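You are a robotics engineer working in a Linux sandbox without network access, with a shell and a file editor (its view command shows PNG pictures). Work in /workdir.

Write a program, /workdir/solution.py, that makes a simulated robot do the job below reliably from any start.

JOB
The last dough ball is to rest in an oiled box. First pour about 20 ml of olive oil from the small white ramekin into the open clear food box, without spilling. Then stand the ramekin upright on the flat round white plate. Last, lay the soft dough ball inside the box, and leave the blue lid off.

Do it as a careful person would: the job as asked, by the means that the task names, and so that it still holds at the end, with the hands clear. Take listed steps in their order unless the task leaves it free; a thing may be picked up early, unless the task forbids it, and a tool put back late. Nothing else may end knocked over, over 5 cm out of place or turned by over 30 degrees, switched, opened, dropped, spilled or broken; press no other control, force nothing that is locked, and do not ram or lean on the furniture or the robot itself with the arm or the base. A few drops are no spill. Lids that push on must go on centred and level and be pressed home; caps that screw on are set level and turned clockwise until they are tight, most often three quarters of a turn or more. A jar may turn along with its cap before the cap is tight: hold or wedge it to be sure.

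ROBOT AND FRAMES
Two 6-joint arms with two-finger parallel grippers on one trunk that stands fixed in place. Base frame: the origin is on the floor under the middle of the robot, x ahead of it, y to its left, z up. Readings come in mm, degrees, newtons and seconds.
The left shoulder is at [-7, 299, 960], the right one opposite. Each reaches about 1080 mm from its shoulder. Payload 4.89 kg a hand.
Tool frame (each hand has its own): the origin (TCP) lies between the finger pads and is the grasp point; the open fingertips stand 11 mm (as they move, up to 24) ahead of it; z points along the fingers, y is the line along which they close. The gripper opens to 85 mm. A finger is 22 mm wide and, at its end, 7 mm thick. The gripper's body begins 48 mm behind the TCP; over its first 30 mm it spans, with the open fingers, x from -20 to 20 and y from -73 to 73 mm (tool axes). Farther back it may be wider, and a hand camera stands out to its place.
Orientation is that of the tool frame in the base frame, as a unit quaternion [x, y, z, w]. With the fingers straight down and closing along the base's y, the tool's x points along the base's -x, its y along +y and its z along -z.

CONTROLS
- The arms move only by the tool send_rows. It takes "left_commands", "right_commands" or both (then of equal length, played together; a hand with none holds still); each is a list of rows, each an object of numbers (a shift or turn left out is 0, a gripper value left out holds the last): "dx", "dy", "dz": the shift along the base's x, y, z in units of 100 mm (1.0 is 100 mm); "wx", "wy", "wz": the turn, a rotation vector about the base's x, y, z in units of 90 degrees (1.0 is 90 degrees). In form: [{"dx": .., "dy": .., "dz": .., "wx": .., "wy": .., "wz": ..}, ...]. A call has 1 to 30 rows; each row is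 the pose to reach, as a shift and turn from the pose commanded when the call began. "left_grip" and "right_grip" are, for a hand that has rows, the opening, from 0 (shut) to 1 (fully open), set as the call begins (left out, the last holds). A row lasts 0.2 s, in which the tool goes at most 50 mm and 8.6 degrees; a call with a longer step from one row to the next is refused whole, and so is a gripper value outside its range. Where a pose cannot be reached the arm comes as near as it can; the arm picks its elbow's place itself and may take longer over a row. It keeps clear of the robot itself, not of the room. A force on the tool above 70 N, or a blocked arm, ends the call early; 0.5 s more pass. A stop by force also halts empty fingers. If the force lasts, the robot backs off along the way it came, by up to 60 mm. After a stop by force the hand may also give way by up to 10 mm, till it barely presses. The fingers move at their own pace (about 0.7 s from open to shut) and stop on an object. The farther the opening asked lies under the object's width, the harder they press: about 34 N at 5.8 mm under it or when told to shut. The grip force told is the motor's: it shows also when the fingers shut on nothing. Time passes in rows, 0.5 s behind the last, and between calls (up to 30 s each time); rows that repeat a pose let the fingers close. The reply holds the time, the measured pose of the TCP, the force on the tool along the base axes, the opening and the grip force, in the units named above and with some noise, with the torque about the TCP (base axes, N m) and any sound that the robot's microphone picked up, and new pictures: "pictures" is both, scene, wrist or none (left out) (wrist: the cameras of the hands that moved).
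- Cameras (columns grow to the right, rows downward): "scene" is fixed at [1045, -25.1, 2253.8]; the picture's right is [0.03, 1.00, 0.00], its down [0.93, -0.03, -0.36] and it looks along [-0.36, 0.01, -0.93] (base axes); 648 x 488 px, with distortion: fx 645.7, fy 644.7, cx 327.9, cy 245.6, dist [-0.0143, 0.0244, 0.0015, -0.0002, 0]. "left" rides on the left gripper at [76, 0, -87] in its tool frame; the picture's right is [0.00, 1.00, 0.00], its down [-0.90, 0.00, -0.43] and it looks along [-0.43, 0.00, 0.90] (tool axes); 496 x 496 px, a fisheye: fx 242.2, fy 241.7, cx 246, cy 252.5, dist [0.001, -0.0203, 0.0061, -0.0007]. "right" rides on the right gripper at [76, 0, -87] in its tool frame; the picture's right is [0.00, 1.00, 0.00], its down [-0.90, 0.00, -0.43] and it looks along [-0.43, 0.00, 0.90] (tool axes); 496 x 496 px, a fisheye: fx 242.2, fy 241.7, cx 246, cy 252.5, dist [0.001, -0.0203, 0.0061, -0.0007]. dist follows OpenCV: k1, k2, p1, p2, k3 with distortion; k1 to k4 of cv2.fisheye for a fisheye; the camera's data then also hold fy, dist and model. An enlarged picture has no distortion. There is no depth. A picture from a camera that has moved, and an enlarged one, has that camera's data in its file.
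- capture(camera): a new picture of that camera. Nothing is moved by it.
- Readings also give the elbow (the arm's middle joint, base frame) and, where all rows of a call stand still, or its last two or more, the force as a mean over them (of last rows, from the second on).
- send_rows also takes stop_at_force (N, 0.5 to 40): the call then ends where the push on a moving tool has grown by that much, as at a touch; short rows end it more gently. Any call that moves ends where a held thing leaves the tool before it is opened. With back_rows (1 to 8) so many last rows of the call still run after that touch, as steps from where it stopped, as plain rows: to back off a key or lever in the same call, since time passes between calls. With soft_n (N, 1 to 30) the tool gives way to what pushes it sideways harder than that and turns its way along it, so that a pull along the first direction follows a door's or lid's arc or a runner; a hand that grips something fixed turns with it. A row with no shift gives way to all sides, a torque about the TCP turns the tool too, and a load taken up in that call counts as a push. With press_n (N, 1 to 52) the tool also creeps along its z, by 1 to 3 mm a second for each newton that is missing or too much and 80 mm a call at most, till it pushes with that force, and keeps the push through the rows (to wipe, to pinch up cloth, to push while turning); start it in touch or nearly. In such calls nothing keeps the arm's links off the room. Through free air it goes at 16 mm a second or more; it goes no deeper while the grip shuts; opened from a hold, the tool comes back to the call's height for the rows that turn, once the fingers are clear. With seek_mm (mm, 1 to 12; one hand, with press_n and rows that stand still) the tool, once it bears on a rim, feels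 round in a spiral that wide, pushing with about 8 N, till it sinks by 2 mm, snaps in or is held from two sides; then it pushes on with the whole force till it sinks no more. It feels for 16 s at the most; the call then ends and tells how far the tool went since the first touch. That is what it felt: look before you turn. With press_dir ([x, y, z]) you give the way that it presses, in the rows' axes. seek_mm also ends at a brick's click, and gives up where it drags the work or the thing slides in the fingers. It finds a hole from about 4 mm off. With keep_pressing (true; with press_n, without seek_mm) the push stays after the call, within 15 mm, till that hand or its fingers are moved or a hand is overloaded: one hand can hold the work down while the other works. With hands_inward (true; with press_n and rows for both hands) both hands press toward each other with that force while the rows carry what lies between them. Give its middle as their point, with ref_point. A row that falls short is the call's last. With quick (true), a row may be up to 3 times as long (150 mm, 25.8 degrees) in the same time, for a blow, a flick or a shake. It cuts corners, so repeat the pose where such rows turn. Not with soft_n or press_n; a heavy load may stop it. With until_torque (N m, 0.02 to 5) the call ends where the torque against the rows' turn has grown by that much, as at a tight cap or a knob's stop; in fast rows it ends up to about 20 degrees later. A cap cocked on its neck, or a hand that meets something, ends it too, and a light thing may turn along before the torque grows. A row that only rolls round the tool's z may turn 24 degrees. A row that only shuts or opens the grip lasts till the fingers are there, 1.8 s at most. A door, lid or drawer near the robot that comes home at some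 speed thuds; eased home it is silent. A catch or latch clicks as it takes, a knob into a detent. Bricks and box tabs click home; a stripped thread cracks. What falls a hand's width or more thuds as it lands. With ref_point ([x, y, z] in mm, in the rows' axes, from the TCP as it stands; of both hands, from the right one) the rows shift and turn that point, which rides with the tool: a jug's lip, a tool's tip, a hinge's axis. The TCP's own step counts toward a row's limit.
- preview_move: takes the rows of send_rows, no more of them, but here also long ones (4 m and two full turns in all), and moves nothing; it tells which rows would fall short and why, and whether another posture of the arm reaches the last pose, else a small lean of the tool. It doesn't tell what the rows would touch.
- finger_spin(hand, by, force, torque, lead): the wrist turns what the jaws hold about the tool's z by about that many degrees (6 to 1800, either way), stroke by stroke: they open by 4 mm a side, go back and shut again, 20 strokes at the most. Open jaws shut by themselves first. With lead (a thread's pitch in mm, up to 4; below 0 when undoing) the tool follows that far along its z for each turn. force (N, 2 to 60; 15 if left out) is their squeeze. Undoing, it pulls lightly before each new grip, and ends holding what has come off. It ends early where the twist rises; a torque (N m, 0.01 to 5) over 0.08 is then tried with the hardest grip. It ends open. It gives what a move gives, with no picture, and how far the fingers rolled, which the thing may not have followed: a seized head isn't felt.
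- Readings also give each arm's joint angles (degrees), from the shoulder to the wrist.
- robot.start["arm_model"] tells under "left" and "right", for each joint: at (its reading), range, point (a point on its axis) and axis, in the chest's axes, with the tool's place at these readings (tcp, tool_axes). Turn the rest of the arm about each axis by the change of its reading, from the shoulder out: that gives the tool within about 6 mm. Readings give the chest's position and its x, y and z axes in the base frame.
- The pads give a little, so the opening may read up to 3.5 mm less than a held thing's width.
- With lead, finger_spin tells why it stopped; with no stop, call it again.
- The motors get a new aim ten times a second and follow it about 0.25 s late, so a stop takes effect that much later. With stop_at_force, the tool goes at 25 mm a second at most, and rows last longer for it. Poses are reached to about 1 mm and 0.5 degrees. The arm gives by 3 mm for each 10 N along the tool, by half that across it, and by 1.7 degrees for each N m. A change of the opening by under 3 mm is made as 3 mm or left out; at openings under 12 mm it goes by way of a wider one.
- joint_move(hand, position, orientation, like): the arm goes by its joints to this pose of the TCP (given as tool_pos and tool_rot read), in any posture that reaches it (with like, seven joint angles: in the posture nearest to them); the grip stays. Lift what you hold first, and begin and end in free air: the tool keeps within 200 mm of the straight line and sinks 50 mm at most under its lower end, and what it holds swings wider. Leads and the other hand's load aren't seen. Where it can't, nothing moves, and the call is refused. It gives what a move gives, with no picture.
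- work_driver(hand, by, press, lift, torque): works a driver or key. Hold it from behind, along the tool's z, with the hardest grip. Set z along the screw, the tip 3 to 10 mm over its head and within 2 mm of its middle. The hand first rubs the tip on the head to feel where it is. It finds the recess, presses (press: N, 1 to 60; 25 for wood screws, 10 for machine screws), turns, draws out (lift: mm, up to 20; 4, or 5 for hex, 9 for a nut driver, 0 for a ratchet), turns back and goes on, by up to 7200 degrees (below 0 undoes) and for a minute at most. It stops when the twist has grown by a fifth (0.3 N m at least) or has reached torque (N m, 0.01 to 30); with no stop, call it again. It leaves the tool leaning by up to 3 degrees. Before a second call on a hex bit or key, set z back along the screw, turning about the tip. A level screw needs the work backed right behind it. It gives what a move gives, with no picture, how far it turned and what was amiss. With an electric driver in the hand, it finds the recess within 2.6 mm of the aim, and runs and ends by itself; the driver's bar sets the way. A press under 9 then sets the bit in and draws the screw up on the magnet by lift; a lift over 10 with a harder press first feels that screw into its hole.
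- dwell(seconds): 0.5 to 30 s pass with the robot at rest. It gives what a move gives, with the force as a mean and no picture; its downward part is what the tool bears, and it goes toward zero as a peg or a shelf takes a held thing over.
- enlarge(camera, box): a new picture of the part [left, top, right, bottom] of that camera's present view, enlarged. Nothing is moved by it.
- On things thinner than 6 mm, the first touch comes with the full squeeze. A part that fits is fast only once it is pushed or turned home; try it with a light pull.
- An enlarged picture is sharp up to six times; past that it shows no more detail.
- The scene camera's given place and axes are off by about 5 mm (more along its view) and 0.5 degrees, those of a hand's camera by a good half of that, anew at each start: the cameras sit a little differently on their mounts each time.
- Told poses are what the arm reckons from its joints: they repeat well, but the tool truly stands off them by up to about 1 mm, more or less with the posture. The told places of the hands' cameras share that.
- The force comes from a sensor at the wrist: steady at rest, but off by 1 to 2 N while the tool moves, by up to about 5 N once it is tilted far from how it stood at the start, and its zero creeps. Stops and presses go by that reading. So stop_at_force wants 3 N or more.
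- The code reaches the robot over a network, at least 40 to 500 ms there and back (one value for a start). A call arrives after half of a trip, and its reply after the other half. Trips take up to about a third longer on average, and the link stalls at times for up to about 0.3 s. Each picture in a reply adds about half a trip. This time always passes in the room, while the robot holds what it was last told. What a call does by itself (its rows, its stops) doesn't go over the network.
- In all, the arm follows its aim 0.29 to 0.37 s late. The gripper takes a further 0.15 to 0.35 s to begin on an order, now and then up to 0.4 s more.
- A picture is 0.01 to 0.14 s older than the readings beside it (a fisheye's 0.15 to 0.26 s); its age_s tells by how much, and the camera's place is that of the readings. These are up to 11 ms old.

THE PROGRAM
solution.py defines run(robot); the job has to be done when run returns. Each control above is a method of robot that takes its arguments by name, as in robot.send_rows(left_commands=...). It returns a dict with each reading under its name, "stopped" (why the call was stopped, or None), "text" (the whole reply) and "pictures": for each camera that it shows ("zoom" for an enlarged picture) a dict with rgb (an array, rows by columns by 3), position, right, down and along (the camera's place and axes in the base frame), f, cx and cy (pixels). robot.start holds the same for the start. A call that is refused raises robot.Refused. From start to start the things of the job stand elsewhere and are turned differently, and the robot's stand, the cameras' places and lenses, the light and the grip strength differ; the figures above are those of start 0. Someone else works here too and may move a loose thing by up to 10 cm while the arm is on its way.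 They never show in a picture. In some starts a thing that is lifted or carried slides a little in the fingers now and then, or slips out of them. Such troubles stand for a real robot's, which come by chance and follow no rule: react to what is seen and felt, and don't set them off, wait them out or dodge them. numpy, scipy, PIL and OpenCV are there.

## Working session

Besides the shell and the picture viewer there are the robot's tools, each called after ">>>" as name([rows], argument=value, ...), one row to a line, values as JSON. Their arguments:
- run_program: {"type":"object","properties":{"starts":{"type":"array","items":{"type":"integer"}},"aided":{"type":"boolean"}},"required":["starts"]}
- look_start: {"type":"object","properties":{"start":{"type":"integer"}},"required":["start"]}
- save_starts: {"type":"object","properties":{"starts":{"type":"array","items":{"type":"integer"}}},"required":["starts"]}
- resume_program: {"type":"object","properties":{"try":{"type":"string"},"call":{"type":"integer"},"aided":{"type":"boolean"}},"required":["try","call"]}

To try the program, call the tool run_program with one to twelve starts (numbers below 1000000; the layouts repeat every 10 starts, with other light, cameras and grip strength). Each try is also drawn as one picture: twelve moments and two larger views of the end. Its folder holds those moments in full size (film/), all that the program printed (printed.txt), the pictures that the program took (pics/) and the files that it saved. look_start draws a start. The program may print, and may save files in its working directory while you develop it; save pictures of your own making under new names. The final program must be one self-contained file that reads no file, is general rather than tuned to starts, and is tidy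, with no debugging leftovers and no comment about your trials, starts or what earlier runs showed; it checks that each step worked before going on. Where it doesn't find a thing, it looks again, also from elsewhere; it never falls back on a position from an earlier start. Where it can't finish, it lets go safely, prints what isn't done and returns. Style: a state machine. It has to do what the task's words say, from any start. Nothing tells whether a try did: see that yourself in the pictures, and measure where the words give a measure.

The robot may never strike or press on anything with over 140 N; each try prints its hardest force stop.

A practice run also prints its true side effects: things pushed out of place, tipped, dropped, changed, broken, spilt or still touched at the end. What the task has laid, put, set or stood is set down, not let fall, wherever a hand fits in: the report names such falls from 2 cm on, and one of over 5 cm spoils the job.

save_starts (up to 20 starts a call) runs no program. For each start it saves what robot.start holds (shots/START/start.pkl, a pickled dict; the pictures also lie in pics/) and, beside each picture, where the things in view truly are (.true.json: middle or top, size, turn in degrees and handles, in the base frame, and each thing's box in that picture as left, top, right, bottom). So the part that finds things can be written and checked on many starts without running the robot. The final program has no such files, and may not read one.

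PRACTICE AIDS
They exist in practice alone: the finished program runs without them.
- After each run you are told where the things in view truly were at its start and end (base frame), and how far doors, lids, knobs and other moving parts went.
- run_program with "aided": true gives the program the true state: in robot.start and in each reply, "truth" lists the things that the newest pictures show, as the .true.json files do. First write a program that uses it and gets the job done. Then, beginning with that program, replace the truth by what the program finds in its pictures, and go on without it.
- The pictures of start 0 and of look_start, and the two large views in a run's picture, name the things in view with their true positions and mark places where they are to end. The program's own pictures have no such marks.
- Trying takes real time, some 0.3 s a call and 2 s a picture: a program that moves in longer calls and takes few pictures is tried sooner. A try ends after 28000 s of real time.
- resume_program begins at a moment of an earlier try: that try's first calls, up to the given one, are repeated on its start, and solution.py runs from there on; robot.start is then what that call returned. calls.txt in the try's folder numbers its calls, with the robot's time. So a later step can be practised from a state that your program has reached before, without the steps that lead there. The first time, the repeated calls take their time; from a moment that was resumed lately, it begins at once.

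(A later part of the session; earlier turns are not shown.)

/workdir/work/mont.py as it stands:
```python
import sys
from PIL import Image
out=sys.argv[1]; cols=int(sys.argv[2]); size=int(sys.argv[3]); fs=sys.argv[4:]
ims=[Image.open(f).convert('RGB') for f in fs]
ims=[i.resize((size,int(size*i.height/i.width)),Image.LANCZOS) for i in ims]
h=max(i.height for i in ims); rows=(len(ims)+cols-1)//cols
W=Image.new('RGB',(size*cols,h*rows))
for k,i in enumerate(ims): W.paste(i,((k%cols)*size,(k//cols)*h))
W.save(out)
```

View /workdir/runs/014_start9/film.png

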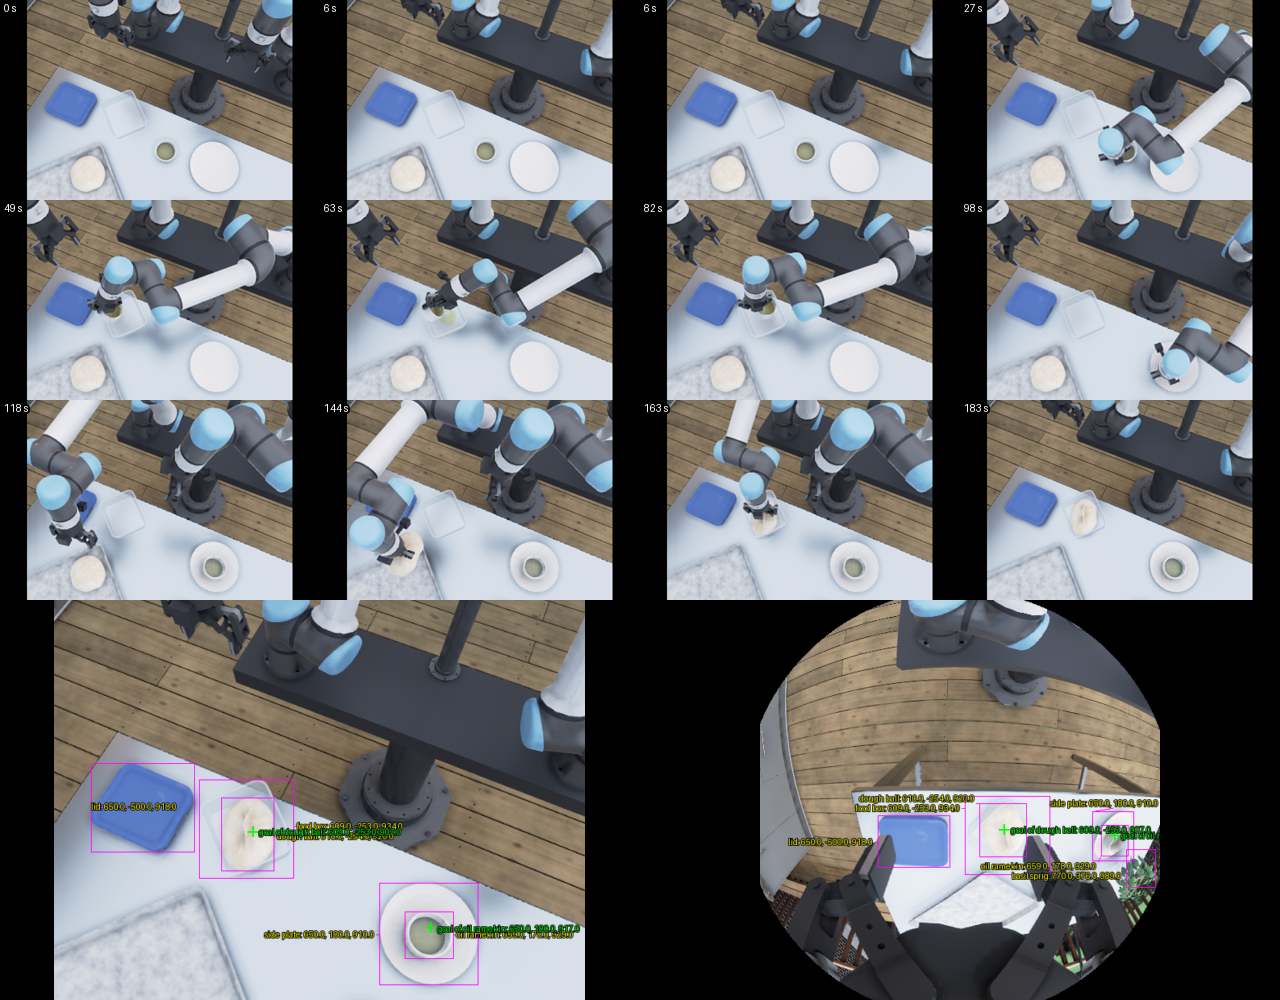

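>>> run_program(starts=[30,31,32,33,34,35,36,37,38,39])

```text
start 30: the program ran to its end; ended at 201 s after 119 calls; force stops 0; side effects: none; picture: runs/015_start30/film.png
truly, at the start (base frame, mm): oil ramekin middle [679.0, 12.0, 923.0], turned 70.0 degrees; food box middle [607.0, -184.0, 934.0], turned -2.0 degrees; side plate middle [650.0, 230.0, 910.0], turned -90.0 degrees; dough ball middle [885.0, -229.0, 917.0]
truly, at the end (base frame, mm): oil ramekin middle [663.0, 233.0, 929.0], turned 76.0 degrees; food box middle [608.0, -179.0, 934.0], turned 0.0 degrees; side plate middle [650.0, 230.0, 910.0], turned -90.0 degrees; dough ball middle [606.0, -172.0, 923.0]; lid middle [650.0, -450.0, 918.0], turned -90.0 degrees
truly, parts that move: kitchen scale tare button slides from 0 (shut) to 2 (open) mm: -0 at the start, -0 to -0 on the way, -0 at the end

start 31: the program ran to its end; ended at 267 s after 114 calls; force stops 0; side effects: none; picture: runs/015_start31/film.png
truly, at the start (base frame, mm): oil ramekin middle [590.0, 100.0, 923.0], turned -90.0 degrees; food box middle [535.0, -72.0, 934.0], turned 76.0 degrees; side plate middle [563.0, 269.0, 910.0], turned -83.0 degrees; dough ball middle [835.0, -179.0, 917.0]; lid middle [600.0, -400.0, 918.0], turned -90.0 degrees
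truly, at the end (base frame, mm): oil ramekin middle [557.0, 275.0, 929.0], turned -90.0 degrees; food box middle [535.0, -72.0, 934.0], turned 76.0 degrees; side plate middle [563.0, 269.0, 910.0], turned -83.0 degrees; dough ball middle [535.0, -72.0, 922.0]; lid middle [600.0, -400.0, 918.0], turned -90.0 degrees; basil sprig middle [720.0, 476.0, 989.0], turned -85.0 degrees; basil sprig middle [762.0, 413.0, 997.0], turned -111.0 degrees; basil sprig middle [753.0, 504.0, 999.0], turned -103.0 degrees

start 32: the program ran to its end; ended at 209 s after 116 calls; force stops 0; side effects: none; picture: runs/015_start32/film.png
truly, at the start (base frame, mm): oil ramekin middle [666.0, 70.0, 923.0], turned -66.0 degrees; food box middle [653.0, -129.0, 934.0], turned -33.0 degrees; side plate middle [645.0, 308.0, 910.0], turned -90.0 degrees; dough ball middle [935.0, -229.0, 917.0]
truly, at the end (base frame, mm): oil ramekin middle [637.0, 304.0, 929.0], turned -63.0 degrees; food box middle [653.0, -129.0, 934.0], turned -33.0 degrees; side plate middle [645.0, 308.0, 910.0], turned -90.0 degrees; dough ball middle [655.0, -131.0, 921.0]

start 33: the program ran to its end; ended at 210 s after 109 calls; force stops 0; side effects: none; picture: runs/015_start33/film.png
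truly, at the start (base frame, mm): oil ramekin middle [736.0, 69.0, 923.0], turned 163.0 degrees; food box middle [686.0, -149.0, 934.0], turned 82.0 degrees; side plate middle [632.0, 326.0, 910.0], turned 87.0 degrees; dough ball middle [935.0, -279.0, 917.0]; basil sprig middle [820.0, 376.0, 989.0], turned -85.0 degrees; basil sprig middle [862.0, 313.0, 997.0], turned -111.0 degrees; basil sprig middle [853.0, 404.0, 999.0], turned -103.0 degrees
truly, at the end (base frame, mm): oil ramekin middle [630.0, 327.0, 929.0], turned 168.0 degrees; food box middle [686.0, -149.0, 934.0], turned 82.0 degrees; side plate middle [632.0, 326.0, 910.0], turned 87.0 degrees; dough ball middle [689.0, -149.0, 921.0]
truly, parts that move: kitchen scale tare button slides from 0 (shut) to 2 (open) mm: -0 at the start, -0 to -0 on the way, -0 at the end

start 34: the program ran to its end; ended at 205 s after 123 calls; force stops 0; side effects: none; picture: runs/015_start34/film.png
truly, at the start (base frame, mm): oil ramekin middle [682.0, 78.0, 923.0], turned 179.0 degrees; food box middle [591.0, -130.0, 934.0], turned -54.0 degrees; side plate middle [580.0, 417.0, 910.0], turned 174.0 degrees; dough ball middle [885.0, -179.0, 917.0]; lid middle [650.0, -400.0, 918.0], turned -90.0 degrees
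truly, at the end (base frame, mm): oil ramekin middle [576.0, 412.0, 929.0], turned 175.0 degrees; food box middle [591.0, -130.0, 934.0], turned -54.0 degrees; side plate middle [580.0, 417.0, 910.0], turned 174.0 degrees; dough ball middle [592.0, -130.0, 920.0]; lid middle [650.0, -400.0, 918.0], turned -90.0 degrees
truly, parts that move: kitchen scale tare button slides from 0 (shut) to 2 (open) mm: -0 at the start, -0 to -0 on the way, -0 at the end

start 35: the program ran to its end; ended at 189 s after 109 calls; force stops 0; side effects: none; picture: runs/015_start35/film.png
truly, at the start (base frame, mm): oil ramekin middle [715.0, 61.0, 923.0], turned -57.0 degrees; food box middle [641.0, -173.0, 934.0], turned 168.0 degrees; side plate middle [641.0, 320.0, 910.0], turned 6.0 degrees; dough ball middle [935.0, -179.0, 917.0]; lid middle [700.0, -400.0, 918.0], turned -90.0 degrees
truly, at the end (base frame, mm): oil ramekin middle [645.0, 325.0, 929.0], turned -55.0 degrees; food box middle [642.0, -173.0, 934.0], turned 168.0 degrees; side plate middle [641.0, 320.0, 910.0], turned 6.0 degrees; dough ball middle [642.0, -170.0, 920.0]

start 36: the program ran to its end; ended at 254 s after 115 calls; force stops 0; side effects: none; picture: runs/015_start36/film.png
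truly, at the start (base frame, mm): oil ramekin middle [642.0, -6.0, 923.0], turned 94.0 degrees; food box middle [639.0, -205.0, 934.0], turned 79.0 degrees; side plate middle [607.0, 240.0, 910.0], turned 89.0 degrees; dough ball middle [885.0, -229.0, 917.0]; lid middle [650.0, -450.0, 918.0], turned -90.0 degrees
truly, at the end (base frame, mm): oil ramekin middle [615.0, 243.0, 929.0], turned 97.0 degrees; food box middle [641.0, -204.0, 934.0], turned 79.0 degrees; side plate middle [607.0, 240.0, 910.0], turned 89.0 degrees; dough ball middle [643.0, -201.0, 921.0]; lid middle [650.0, -450.0, 918.0], turned -90.0 degrees
truly, parts that move: kitchen scale tare button slides from 0 (shut) to 2 (open) mm: -0 at the start, -0 to -0 on the way, -0 at the end

start 37: the program ran to its end; ended at 217 s after 108 calls; force stops 0; side effects: none; picture: runs/015_start37/film.png
truly, at the start (base frame, mm): oil ramekin middle [615.0, -43.0, 923.0], turned 78.0 degrees; food box middle [547.0, -254.0, 934.0], turned 10.0 degrees; side plate middle [527.0, 199.0, 910.0], turned 96.0 degrees; dough ball middle [835.0, -279.0, 917.0]; lid middle [600.0, -500.0, 918.0], turned -90.0 degrees
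truly, at the end (base frame, mm): oil ramekin middle [528.0, 200.0, 929.0], turned 74.0 degrees; food box middle [547.0, -254.0, 934.0], turned 10.0 degrees; side plate middle [527.0, 199.0, 910.0], turned 96.0 degrees; dough ball middle [548.0, -255.0, 921.0]; lid middle [600.0, -500.0, 918.0], turned -90.0 degrees; basil sprig middle [720.0, 376.0, 989.0], turned -85.0 degrees; basil sprig middle [753.0, 404.0, 999.0], turned -103.0 degrees; basil sprig middle [762.0, 313.0, 997.0], turned -111.0 degrees
truly, parts that move: kitchen scale tare button slides from 0 (shut) to 2 (open) mm: -0 at the start, -0 to -0 on the way, -0 at the end

start 38: the program ran to its end; ended at 192 s after 107 calls; force stops 0; side effects: none; picture: runs/015_start38/film.png
truly, at the start (base frame, mm): oil ramekin middle [547.0, 222.0, 923.0], turned -145.0 degrees; food box middle [527.0, -105.0, 934.0], turned -96.0 degrees; side plate middle [524.0, 447.0, 910.0], turned 93.0 degrees; dough ball middle [835.0, -179.0, 917.0]
truly, at the end (base frame, mm): oil ramekin middle [525.0, 444.0, 929.0], turned -135.0 degrees; food box middle [527.0, -105.0, 934.0], turned -96.0 degrees; side plate middle [524.0, 447.0, 910.0], turned 93.0 degrees; dough ball middle [529.0, -104.0, 921.0]; lid middle [600.0, -400.0, 918.0], turned -90.0 degrees; basil sprig middle [720.0, 476.0, 989.0], turned -85.0 degrees; basil sprig middle [762.0, 413.0, 997.0], turned -111.0 degrees; basil sprig middle [753.0, 504.0, 999.0], turned -103.0 degrees
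truly, parts that move: kitchen scale tare button slides from 0 (shut) to 2 (open) mm: -0 at the start, -0 to -0 on the way, -0 at the end

start 39: the program ran to its end; ended at 217 s after 109 calls; force stops 0; side effects: none; picture: runs/015_start39/film.png
truly, at the start (base frame, mm): oil ramekin middle [676.0, -26.0, 923.0], turned 159.0 degrees; food box middle [609.0, -253.0, 934.0], turned 49.0 degrees; side plate middle [650.0, 180.0, 910.0], turned -90.0 degrees; dough ball middle [885.0, -279.0, 917.0]
truly, at the end (base frame, mm): oil ramekin middle [647.0, 178.0, 929.0], turned 154.0 degrees; food box middle [609.0, -253.0, 934.0], turned 49.0 degrees; side plate middle [650.0, 180.0, 910.0], turned -90.0 degrees; dough ball middle [609.0, -254.0, 921.0]; lid middle [650.0, -500.0, 918.0], turned -90.0 degrees
truly, parts that move: kitchen scale tare button slides from 0 (shut) to 2 (open) mm: -0 at the start, -0 to -0 on the way, -0 at the end
```

```bash
cd /workdir; for s in 30 31 32 33 34 35 36 37 38 39; do echo "== $s"; grep -E "^[0-9]+ (oil|poured|shut|lift|up|over|touch|open|rise|away|lean|down|set) |unreach" runs/015_start$s/log.txt | cut -d' ' -f2- | tr -s ' ' | tr '\n' ';'; echo; done; python3 work/mont.py work/m0.png 5 380 $(for s in 30 31 32 33 34 35 36 37 38 39; do ls runs/015_start$s/pics/*.png | tail -1; done)
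```

```text
== 30
shut 6.3 41.8 [0.0, 0.5, 0.4];oil [22.7 14.6];oil [35.4 33.5];oil [14.8 15. ];poured 19.5 at 57.6;oil [9.3 1.5];set [658.9 229.4 959.8] [-0.2, 0.5, -1.5];lean 0.0;down [ 885.2 -235.9 935.1] 9.9;shut [ 885.6 -235.5 944. ] 10.5 7.3 21.8;lift -3.1 6.9 19.8;up -3.0 6.9 19.3;over -2.8 6.9 19.5;touch [ 607.8 -178.2 958.2] -0.8;open -0.5;rise -0.7;away -0.9;
== 31
shut 6.8 22.1 [-0.2, 0.0, 0.4];oil [25.1];oil [34.3 35.2];oil [15.5 17.1];poured 18.5 at 57.2;oil [13.6 15.9];poured 20.0 at 58.8;oil [12.8 6.2];set [554.6 273. 955.7] [-0.1, -0.3, -2.1];lean 0.0;down [ 834.1 -179.9 935.5] 10.6;shut [ 833.8 -180. 944.8] 11.3 14.8 12.9;lift -2.9 11.0 14.1;up -3.0 11.0 13.4;over -2.9 10.6 13.5;touch [533.8 -72.2 960.8] -0.8;open -0.1;rise -0.5;away -1.3;
== 32
shut 6.8 34.9 [-0.2, -0.4, 1.0];oil [25.1 18.9];oil [35.1 34.5];oil [13.9 15.8];poured 19.9 at 57.2;oil [10.9 3.1];set [639.1 301.6 955.6] [-1.0, -0.6, -1.3]; unreachable right [ 939.6 -231.5 934. ];lean 8.0;down [ 931.6 -231.6 934.8] 11.9;shut [ 930. -231.6 943.4] 10.9 9.2 20.4;lift -2.5 8.4 18.5;up -2.2 8.4 18.3;over -2.4 8.4 18.1;touch [ 648.8 -130.9 958.1] -0.2;open 0.2;rise -0.2;away -0.3;
== 33
shut 6.8 21.2 [-0.2, 0.0, 0.5];oil [25. 19.8];oil [32.7 34.6];oil [13.4 15.1];poured 19.4 at 58.4;oil [12.3 14.3];set [630. 326.2 955.2] [-0.8, -0.1, -2.5]; unreachable right [ 939.7 -280.1 934. ];lean 8.0;down [ 931.7 -279.6 935. ] 10.2;shut [ 929.9 -279.2 944.6] 10.9 12.2 18.5;lift -3.1 10.9 11.1;up -2.7 9.9 9.7;over -2.8 9.9 9.6;touch [ 682.5 -152.1 960. ] -0.8;open -0.4;rise -0.6;away -0.3;
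== 34
shut 6.5 40.2 [-1.0, -0.7, 2.0];oil [27.2 23.7];oil [34.6 35.6];oil [14.7 15.5];poured 20.0 at 56.8;oil [12.2 5.7]; unreachable right [ 548.5 246.2 1254.9];set [577.3 411.4 951.7] [0.0, -0.7, -0.4]; unreachable left [ 528.6 41.9 1273.6]; unreachable left [ 451.4 68.5 1282.2];lean 0.0;down [ 885.2 -180.2 935.9] 11.0;shut [ 885.5 -179.9 943.6] 9.9 9.6 19.4;lift -3.1 9.3 18.0;up -3.3 9.3 17.2;over -3.3 9.3 17.4;touch [ 591.6 -131.5 956.8] -0.6;open -0.2;rise -0.7;away -1.1;
== 35
shut 6.8 37.7 [0.1, -0.3, 0.5];oil [23.7 19.6];oil [34.7 34. ];oil [14.5 15.4];poured 19.3 at 57.7;oil [10.1 2.5];set [641.1 322.3 952.3] [0.6, 0.3, -1.4]; unreachable right [ 936.3 -179.8 934. ];lean 8.0;down [ 927.2 -180.6 935.9] 10.4;shut [ 925.8 -181.6 943.9] 10.4 8.0 16.7;lift -2.6 7.6 14.2;up -3.0 7.6 14.4;over -2.9 7.2 14.0;touch [ 633.3 -175.7 958.2] -0.3;open -0.1;rise -0.4;away -0.2;
== 36
shut 5.5 23.3 [-0.4, 0.4, 0.0];oil [24.5];oil [33.7 33.8];oil [14.7 16.1];poured 18.4 at 58.2;oil [11.9 13.3];poured 21.2 at 60.0;oil [11.9 14.1];set [613.2 240.3 954.2] [0.1, -0.6, -1.7];lean 0.0;down [ 879.7 -228.3 935.3] 10.3;shut [ 880.2 -227.5 945.5] 12.6 11.2 15.1;lift -2.4 9.9 11.8;up -2.7 9.2 9.7;over -2.2 9.2 10.0;touch [ 634.7 -202.5 959.6] 0.4;open 0.3;rise -0.2;away -0.5;
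== 37
shut 6.8 44.7 [0.0, -0.2, 0.5];oil [19.1];oil [35.3 34.3];oil [15.9 16.3];poured 18.7 at 57.2;oil [12.2 5.1];set [527.8 199.6 952.4] [-0.3, -0.2, -1.4];lean 0.0;down [ 831. -280.8 935.2] 11.3;shut [ 831.7 -280.5 943.6] 9.7 8.4 20.6;lift -2.7 8.0 18.8;up -3.0 8.0 18.5;over -2.7 8.0 18.2;touch [ 544.9 -254.3 957.9] -0.8;open -0.6;rise -0.8;away -0.9;
== 38
shut 6.8 42.2 [-0.1, -0.2, 0.3];oil [23.7];oil [33.2 34.2];oil [14.6 15.4];poured 18.7 at 58.3;oil [12.1 6.4];set [523.4 444.1 953.1] [-0.1, -0.3, -2.3];lean 0.0;down [ 832.2 -180. 935.1] 11.2;shut [ 831.7 -179.6 943.5] 10.2 8.4 20.4;lift -3.1 8.0 18.8;up -3.3 8.0 18.4;over -2.7 8.0 18.9;touch [ 525.2 -105.8 958.6] -0.7;open -0.9;rise -0.7;away -0.9;
== 39
shut 6.6 40.9 [-0.3, 0.3, 0.7];oil [25.2 22.3];oil [31.7 34.7];oil [11.7 12.8];poured 20.9 at 58.8;oil [10.8 12.2];set [647.4 178.4 951.1] [0.1, 0.1, -1.1];lean 0.0;down [ 888.2 -279.8 935.5] 10.6;shut [ 887.8 -279.9 943.2] 9.9 10.1 18.6;lift -2.8 9.4 16.4;up -2.8 9.4 16.2;over -2.6 9.1 15.8;touch [ 611.1 -254.2 957.4] -0.4;open -0.2;rise -1.0;away -1.0;
```

View /workdir/work/m0.png

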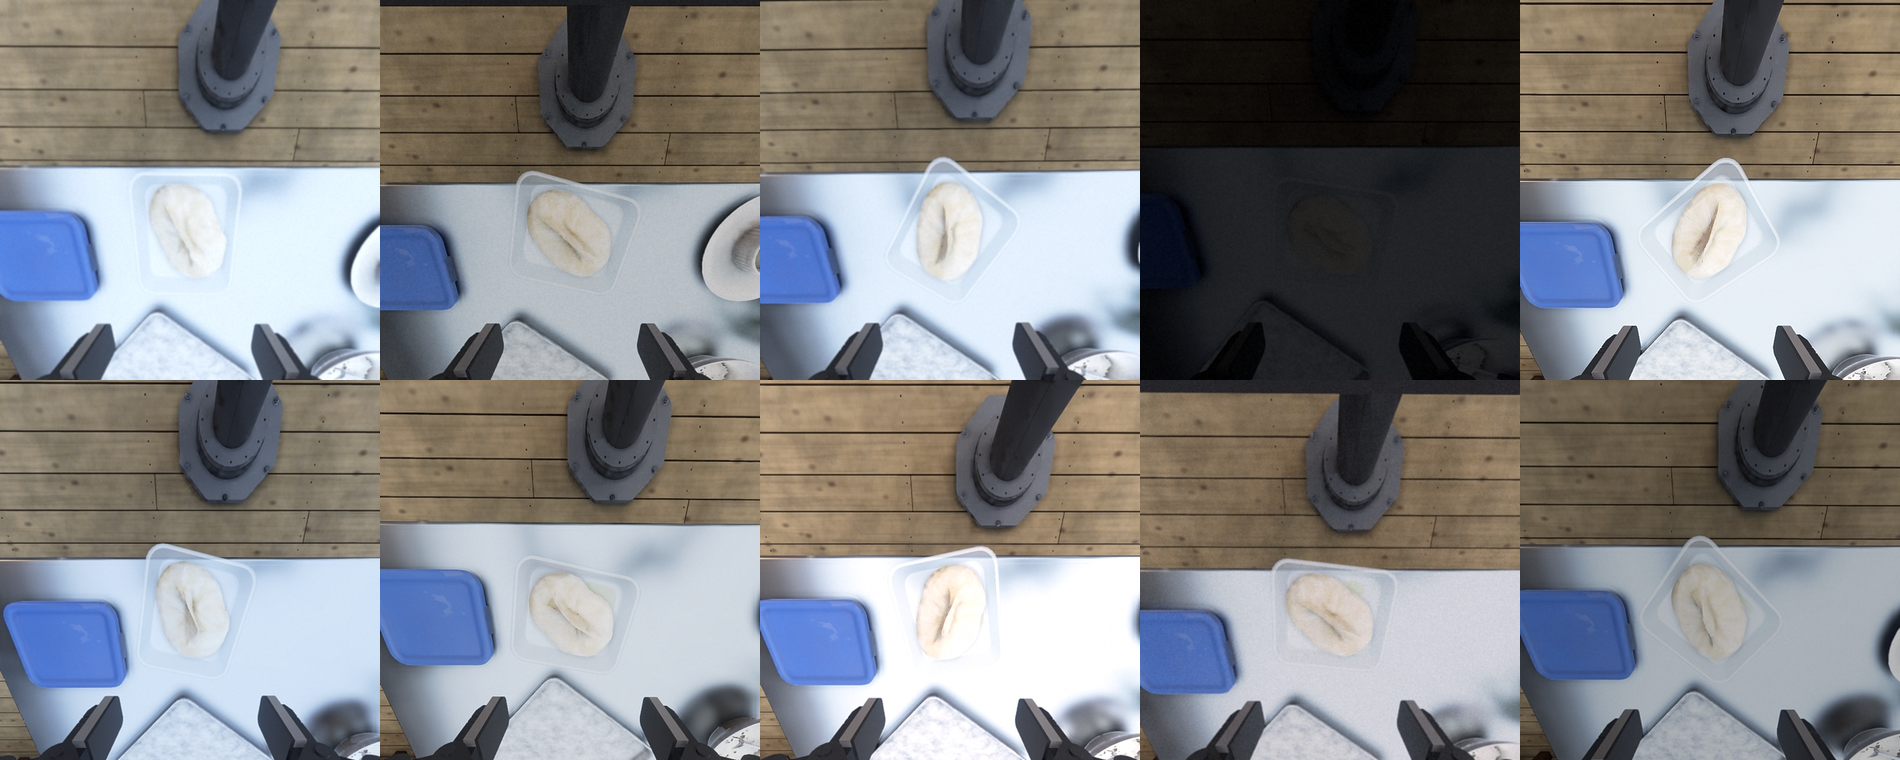

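```bash
cd /workdir/work; cat parts/p0_head.py parts/p1_find.py
```

```text
"""Oil a food box from a ramekin, stand the ramekin on a plate, lay a dough ball in the box.

Lengths are in mm, angles in degrees and volumes in ml, all in the robot's base frame.
"""
from collections import namedtuple

import cv2
import numpy as np
from scipy import fft, ndimage
from scipy.optimize import brentq, least_squares, minimize
from scipy.spatial.transform import Rotation

OIL_WANTED = 20.0

# The table and the things on it.
TABLE_Z = 900.0
TABLE_MIDDLE, TABLE_HALF = (760.0, 0.0), (400.0, 700.0)
BOX_RIM_Z, BOX_FLOOR_Z = TABLE_Z + 68, TABLE_Z + 3
BOX_RIM, BOX_FLOOR = (87.0, 74.7, 22.5), (81.0, 68.2, 21.0)  # half length, half width, corner
PLATE_RADIUS, PLATE_RIM_Z = 99.0, TABLE_Z + 20
DOUGH_RADIUS, DOUGH_EDGE_Z, DOUGH_TOP_Z = 68.0, TABLE_Z + 17, TABLE_Z + 38

# The ramekin, with heights counted from the top of its rim.
CUP_HEIGHT, CUP_RADIUS, CUP_WALL_RADIUS = 46.0, 44.5, 41.5
CUP_FLOOR, CUP_BORE, CUP_STEP = -38.0, 38.1, -10.3

# Its visible circular edges. `side` is the span of the circle that shows (1 faces the camera, -1 is
# farthest), `bright` and `warm` tell how the picture changes across the edge, going outward.
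Edge = namedtuple('Edge', 'radius height rounding side bright warm')
CUP_EDGES = (
    Edge(41.4, -2.6, -1.5, (0.25, 1.0), 1, 0),     # near rim, inside
    Edge(43.9, -2.9, 0.0, (0.6, 1.0), -1, 0),      # near rim, outside
    Edge(38.1, -46.5, 3.0, (0.82, 1.0), 1, -1),    # foot
    Edge(43.0, -1.5, 1.5, (-1.0, 0.45), 0.3, -2),  # far rim, outside
    Edge(40.0, -1.0, 0.0, (-1.0, -0.15), 1, 0),    # far rim, inside
    Edge(37.9, -9.1, 0.0, (-1.0, -0.15), 1, 0),    # step in the far wall
)

Sighting = namedtuple('Sighting', 'xy yaw score')
Cup = namedtuple('Cup', 'rim axis')

# The robot.
UP = np.array([0.0, 0.0, 1.0])
FINGERS_DOWN = Rotation.from_quat([0, 1, 0, 0])
CAMERA_ON_TOOL = np.array([76.0, 0.0, -87.0])
LEFT_PIVOT, RIGHT_PIVOT = np.array([60.0, 420.0]), np.array([60.0, -420.0])
FULL_OPENING, ROW_TIME = 85.0, 0.2
PARK = {'left': (400.0, 380.0, 1260.0), 'right': (400.0, -380.0, 1260.0)}
CRUISE_Z = TABLE_Z + 190

# Looking: stations are (heading of the line of sight, its slant off the vertical, distance).
MOVED_AT_MOST = 115.0
TOP_VIEWS = ((0, 10, 320), (30, 25, 330), (-30, 30, 380))
SIDE_VIEWS = {'right': ((80, 33, 480), (55, 42, 520), (100, 45, 520)),
              'left': ((-70, 36, 480), (-55, 42, 520), (-100, 45, 520))}

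# The ramekin is pinched by its wall from above and tipped away from the fingers.
CUP_OPENING = 26.0
CUP_AS_GRIPPED = Cup(np.array([0.0, CUP_WALL_RADIUS, 0.0]), np.array([0.0, 0.061, -0.998]))
LIP_HEADING, LIP_RADIUS, LIP_HEIGHT = 135.0, 39.6, 37.3
LEVEL_REACH, REACH_PER_DEGREE = 740.0, 4.5  # of the lip, when it is tipped toward the shoulder
CARRY_Z = BOX_RIM_Z + 16 + CUP_HEIGHT

# The dough is wider than the gripper, so a fold is pinched up in its middle.
PINCH_OPEN, PINCH_GAP, PINCH_Z, RELEASE_OPEN = 80.0, 6.0, TABLE_Z + 16, 60.0
LEANS = (0.0, 8.0, 15.0, 22.0, 30.0)
DOUGH_CARRY_Z, DOUGH_SKEW, LAY_FORCE = TABLE_Z + 165, 28.0, 5.0


def turn(axis, angle):
    return Rotation.from_rotvec(np.asarray(axis, float) * angle, degrees=True)


def unit(v):
    return v / np.linalg.norm(v, axis=-1, keepdims=True)


def heading(angle):
    a = np.radians(angle)
    return np.stack([np.cos(a), np.sin(a), 0 * a], -1)


def bearing(v):
    return float(np.degrees(np.arctan2(v[1], v[0])))


def at_height(xy, z):
    xy = np.asarray(xy, float)[..., :2]
    return np.concatenate([xy, np.full(xy.shape[:-1] + (1,), float(z))], -1)


def gap(a, b):
    return float(np.linalg.norm(np.asarray(a)[:2] - np.asarray(b)[:2]))


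def tilt_of(axis):
    return float(np.degrees(np.arccos(np.clip(axis[2], -1, 1))))


def ring(axis, count):
    """Unit vectors all round an axis."""
    first = unit(np.cross(axis, np.eye(3)[np.argmin(np.abs(axis))]))
    angle = np.linspace(0, 2 * np.pi, count, endpoint=False)[:, None]
    return np.cos(angle) * first + np.sin(angle) * np.cross(axis, first)


def blur(image, sigma):
    return cv2.GaussianBlur(image, (0, 0), sigma)


def soft(value, knee):
    """Squashes a response into -1..1, so that faint and strong edges count nearly alike."""
    return value / np.hypot(value, knee)


def sample(image, pixels):
    return ndimage.map_coordinates(image, [pixels[..., 1], pixels[..., 0]], order=1, mode='nearest')


# ---------------------------------------------------------------- pictures

class View:
    """A picture together with its camera's geometry."""

    def __init__(self, picture):
        self.rgb = picture['rgb'].astype(np.float32)
        self.log = np.log(self.rgb + 4)
        self.size = np.array(self.rgb.shape[1::-1])
        self.origin = np.array(picture['position'], float)
        self.axes = np.array([picture[k] for k in ('right', 'down', 'along')], float)
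        self.focal = np.array([picture['f'], picture.get('fy', picture['f'])])
        self.centre = np.array([picture['cx'], picture['cy']])
        self.dist = picture.get('dist')
        self.fisheye = picture.get('model') == 'fisheye'

    def project(self, points):
        x, y, z = np.moveaxis((points - self.origin) @ self.axes.T, -1, 0)
        k = self.dist
        if self.fisheye:
            r = np.hypot(x, y) + 1e-9
            t = np.arctan2(r, z)
            scale = t * np.polyval([k[3], k[2], k[1], k[0], 1], t * t) / r
            u, v = x * scale, y * scale
        else:
            z = np.maximum(z, 1e-3)
            u, v = x / z, y / z
            if k is not None:
                r2 = np.minimum(u * u + v * v, 1.5)
                scale = np.polyval([k[4], k[1], k[0], 1], r2)
                u, v = (u * scale + 2 * k[2] * u * v + k[3] * (r2 + 2 * u * u),
                        v * scale + 2 * k[3] * u * v + k[2] * (r2 + 2 * v * v))
        return self.centre + self.focal * np.stack([u, v], -1)

    def shows(self, pixels):
        inside = ((pixels >= 1) & (pixels <= self.size - 2)).all(-1)
        if self.fisheye:
            inside &= np.linalg.norm(pixels - self.centre, axis=-1) < 0.52 * self.size[0]
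        return inside

    def rays(self, pixels):
        """Lines of sight through pixels of a picture without distortion."""
        return unit(at_height((pixels - self.centre) / self.focal, 1) @ self.axes)

    def on_plane(self, pixels, z):
        rays = self.rays(pixels)
        return self.origin + rays * (z - self.origin[2]) / rays[..., 2:]


# ---------------------------------------------------------------- finding things on the table

class Map:
    """A view redrawn on a level plane round `middle`; rows run along x and columns along y."""

    def __init__(self, view, z, middle, half, cell):
        self.cell = cell
        half = np.broadcast_to(half, 2)
        axes = [m + np.arange(-h, h + cell / 2, cell) for m, h in zip(middle, half)]
        self.xy = np.stack(np.meshgrid(*axes, indexing='ij'), -1)
        pixels = view.project(at_height(self.xy, z)).astype(np.float32)
        step = np.median(np.linalg.norm(np.diff(pixels, axis=0), axis=-1))
        self.log = cv2.remap(blur(view.log, max(0.4 * step, 0.5)), pixels, None, cv2.INTER_LINEAR,
                             borderMode=cv2.BORDER_REPLICATE)
        self.seen = view.shows(pixels).astype(np.float32)
        self.red = self.log[..., 0]
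        self.yellow = self.log[..., :2].mean(-1) - self.log[..., 2]

    def slope(self, image, sigma, knee):
        """Squashed gradient, as two fields."""
        gx, gy = np.gradient(blur(image, sigma / self.cell), self.cell)
        scale = self.seen / np.sqrt(gx * gx + gy * gy + knee * knee)
        return [gx * scale, gy * scale]

    def ridge(self, image, sigma, knee):
        """Squashed curvature, as three fields; bright lines count as positive."""
        gx, gy = np.gradient(blur(image, sigma / self.cell), self.cell)
        (xx, xy), yy = np.gradient(gx, self.cell), np.gradient(gy, self.cell, axis=1)
        scale = -self.seen / np.sqrt(xx * xx + 2 * xy * xy + yy * yy + knee * knee)
        return [xx * scale, xy * scale, yy * scale]

    def at(self, image, xy):
        return sample(image, (xy - self.xy[0, 0])[..., ::-1] / self.cell)

    def disc(self, image, xy, inner, outer):
        reach = np.linalg.norm(self.xy - xy, axis=-1)
        return image[(reach >= inner) & (reach <= outer)]


def rounded_outline(shape, yaw, count=120):
    """Points and outward normals of a rounded rectangle (or a circle) about the origin."""
    length, width, corner = shape
    normals = heading(np.arange(4)[:, None] * 90 + np.linspace(0, 90, 16))[..., :2]
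    hubs = np.array([[1, 1], [-1, 1], [-1, -1], [1, -1]]) * [length - corner, width - corner]
    table = np.concatenate([hubs[:, None] + corner * normals, normals], -1).reshape(-1, 4)
    table = np.concatenate([table, table[:1]])
    way = np.r_[0, np.cumsum(np.linalg.norm(np.diff(table[:, :2], axis=0), axis=1) + 1e-6)]
    even = np.linspace(0, way[-1], count, endpoint=False)
    table = np.stack([np.interp(even, way, column) for column in table.T], -1)
    spin = turn(UP, yaw).as_matrix()[:2, :2]
    return table[:, :2] @ spin.T, table[:, 2:] @ spin.T


def step_terms(shape, yaw, weight=1.0):
    """Places and weights on the two slope fields for an outline that is brighter inside."""
    points, normals = rounded_outline(shape, yaw)
    return [(points, -weight * n / len(points)) for n in normals.T]


def line_terms(shape, yaw, weight=1.0):
    """Places and weights on the three ridge fields for an outline drawn as a bright line."""
    points, normals = rounded_outline(shape, yaw)
    nx, ny = normals.T
    return [(points, weight * w / len(points)) for w in (nx * nx, 2 * nx * ny, ny * ny)]


def match(plane, fields, terms_at, yaws, near, reach, count=4, allowed=True):
    """The best places of a template within `reach` of `near`, best first."""
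    shape = [fft.next_fast_len(n + int(120 / plane.cell), real=True) for n in fields[0].shape]
    spectra = [fft.rfft2(field.astype(np.float32), shape) for field in fields]
    scores = []
    for yaw in yaws:
        total = 0
        for spectrum, (points, weights) in zip(spectra, terms_at(yaw)):
            kernel = np.zeros(shape, np.float32)
            np.add.at(kernel, tuple(np.round(-points / plane.cell).astype(int).T), weights)
            total = total + spectrum * fft.rfft2(kernel)
        scores.append(fft.irfft2(total, shape)[:fields[0].shape[0], :fields[0].shape[1]])
    best, which = np.max(scores, 0), np.argmax(scores, 0)
    best[~((np.linalg.norm(plane.xy - near, axis=-1) <= reach) & allowed)] = -1

    def misfit(p):
        return -sum(plane.at(field, p[:2] + points) @ weights
                    for field, (points, weights) in zip(fields, terms_at(p[2])))

    found = []
    for _ in range(count):
        cell = np.unravel_index(best.argmax(), best.shape)
        start = np.r_[plane.xy[cell], yaws[which[cell]]]
        fit = minimize(misfit, start, method='Nelder-Mead', options={
            'initial_simplex': start + np.vstack([np.zeros(3), 1.5 * np.eye(3)]),
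            'xatol': 0.1, 'fatol': 1e-3, 'maxfev': 120})
        found.append(Sighting(fit.x[:2], float(fit.x[2]), float(-fit.fun)))
        best[np.linalg.norm(plane.xy - start[:2], axis=-1) < 40] = -1
    return sorted(found, key=lambda sighting: -sighting.score)


def search_map(view, z, near, reach, size, cell):
    """A map that covers a thing of radius `size` anywhere within reach of `near`."""
    return Map(view, z, near, np.minimum(reach + size + 10, TABLE_HALF), cell)


def find_box(view, near, reach):
    """The clear box: a bright rim line, a brighter floor outline below it, and nothing blue."""
    rim, floor = (search_map(view, z, near, reach, 115, 2.0) for z in (BOX_RIM_Z, BOX_FLOOR_Z))
    fields = rim.ridge(rim.red, 2.5, 0.0004) + floor.slope(floor.red, 2.5, 0.0012)

    def terms_at(yaw):
        return line_terms(BOX_RIM, yaw, 0.85) + step_terms(BOX_FLOOR, yaw, 0.15)

    on_table = ndimage.maximum_filter(blur(floor.log.min(-1), 6), 25) > np.percentile(floor.log.min(-1), 90) - 0.4
    for found in match(rim, fields, terms_at, np.arange(0, 180, 3.0), near, reach, allowed=on_table):
        if abs(np.median(floor.disc(floor.yellow, found.xy, 0, 70))) < 0.35:
            yield found


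def find_plate(view, near, reach):
    """The plate: a disc of its size that is brighter than what lies round it."""
    plane = search_map(view, PLATE_RIM_Z, near, reach, PLATE_RADIUS, 2.0)
    fields = plane.slope(plane.red, 2.5, 0.002)
    yield from match(plane, fields, lambda yaw: step_terms([PLATE_RADIUS] * 3, 0), [0.0], near, reach)


def find_dough(view, near, reach):
    """The dough: a roundish patch of its size that is yellower than what lies round it."""
    plane = search_map(view, DOUGH_EDGE_Z, near, reach, DOUGH_RADIUS + 20, 2.0)
    fields = plane.slope(plane.yellow + 0.3 * plane.red, 6.0, 0.003)
    yield from match(plane, fields, lambda yaw: step_terms([DOUGH_RADIUS] * 3, 0), [0.0], near, reach)


def find_cup(view, near, reach, foot_z=TABLE_Z):
    """The upright ramekin: a bright ring with olive-coloured oil in it."""
    plane = search_map(view, foot_z + CUP_HEIGHT - 1, near, reach, CUP_RADIUS + 20, 1.0 if reach < 200 else 2.0)
    fields = plane.ridge(plane.red, 2.0, 0.002)
    for found in match(plane, fields, lambda yaw: line_terms([CUP_WALL_RADIUS + 0.5] * 3, 0), [0.0], near, reach, 8):
        inside = np.percentile(plane.disc(plane.yellow, found.xy, 0, 36), 80)
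        if inside - np.median(plane.disc(plane.yellow, found.xy, 40, 44)) > 0.1:
            yield found
```

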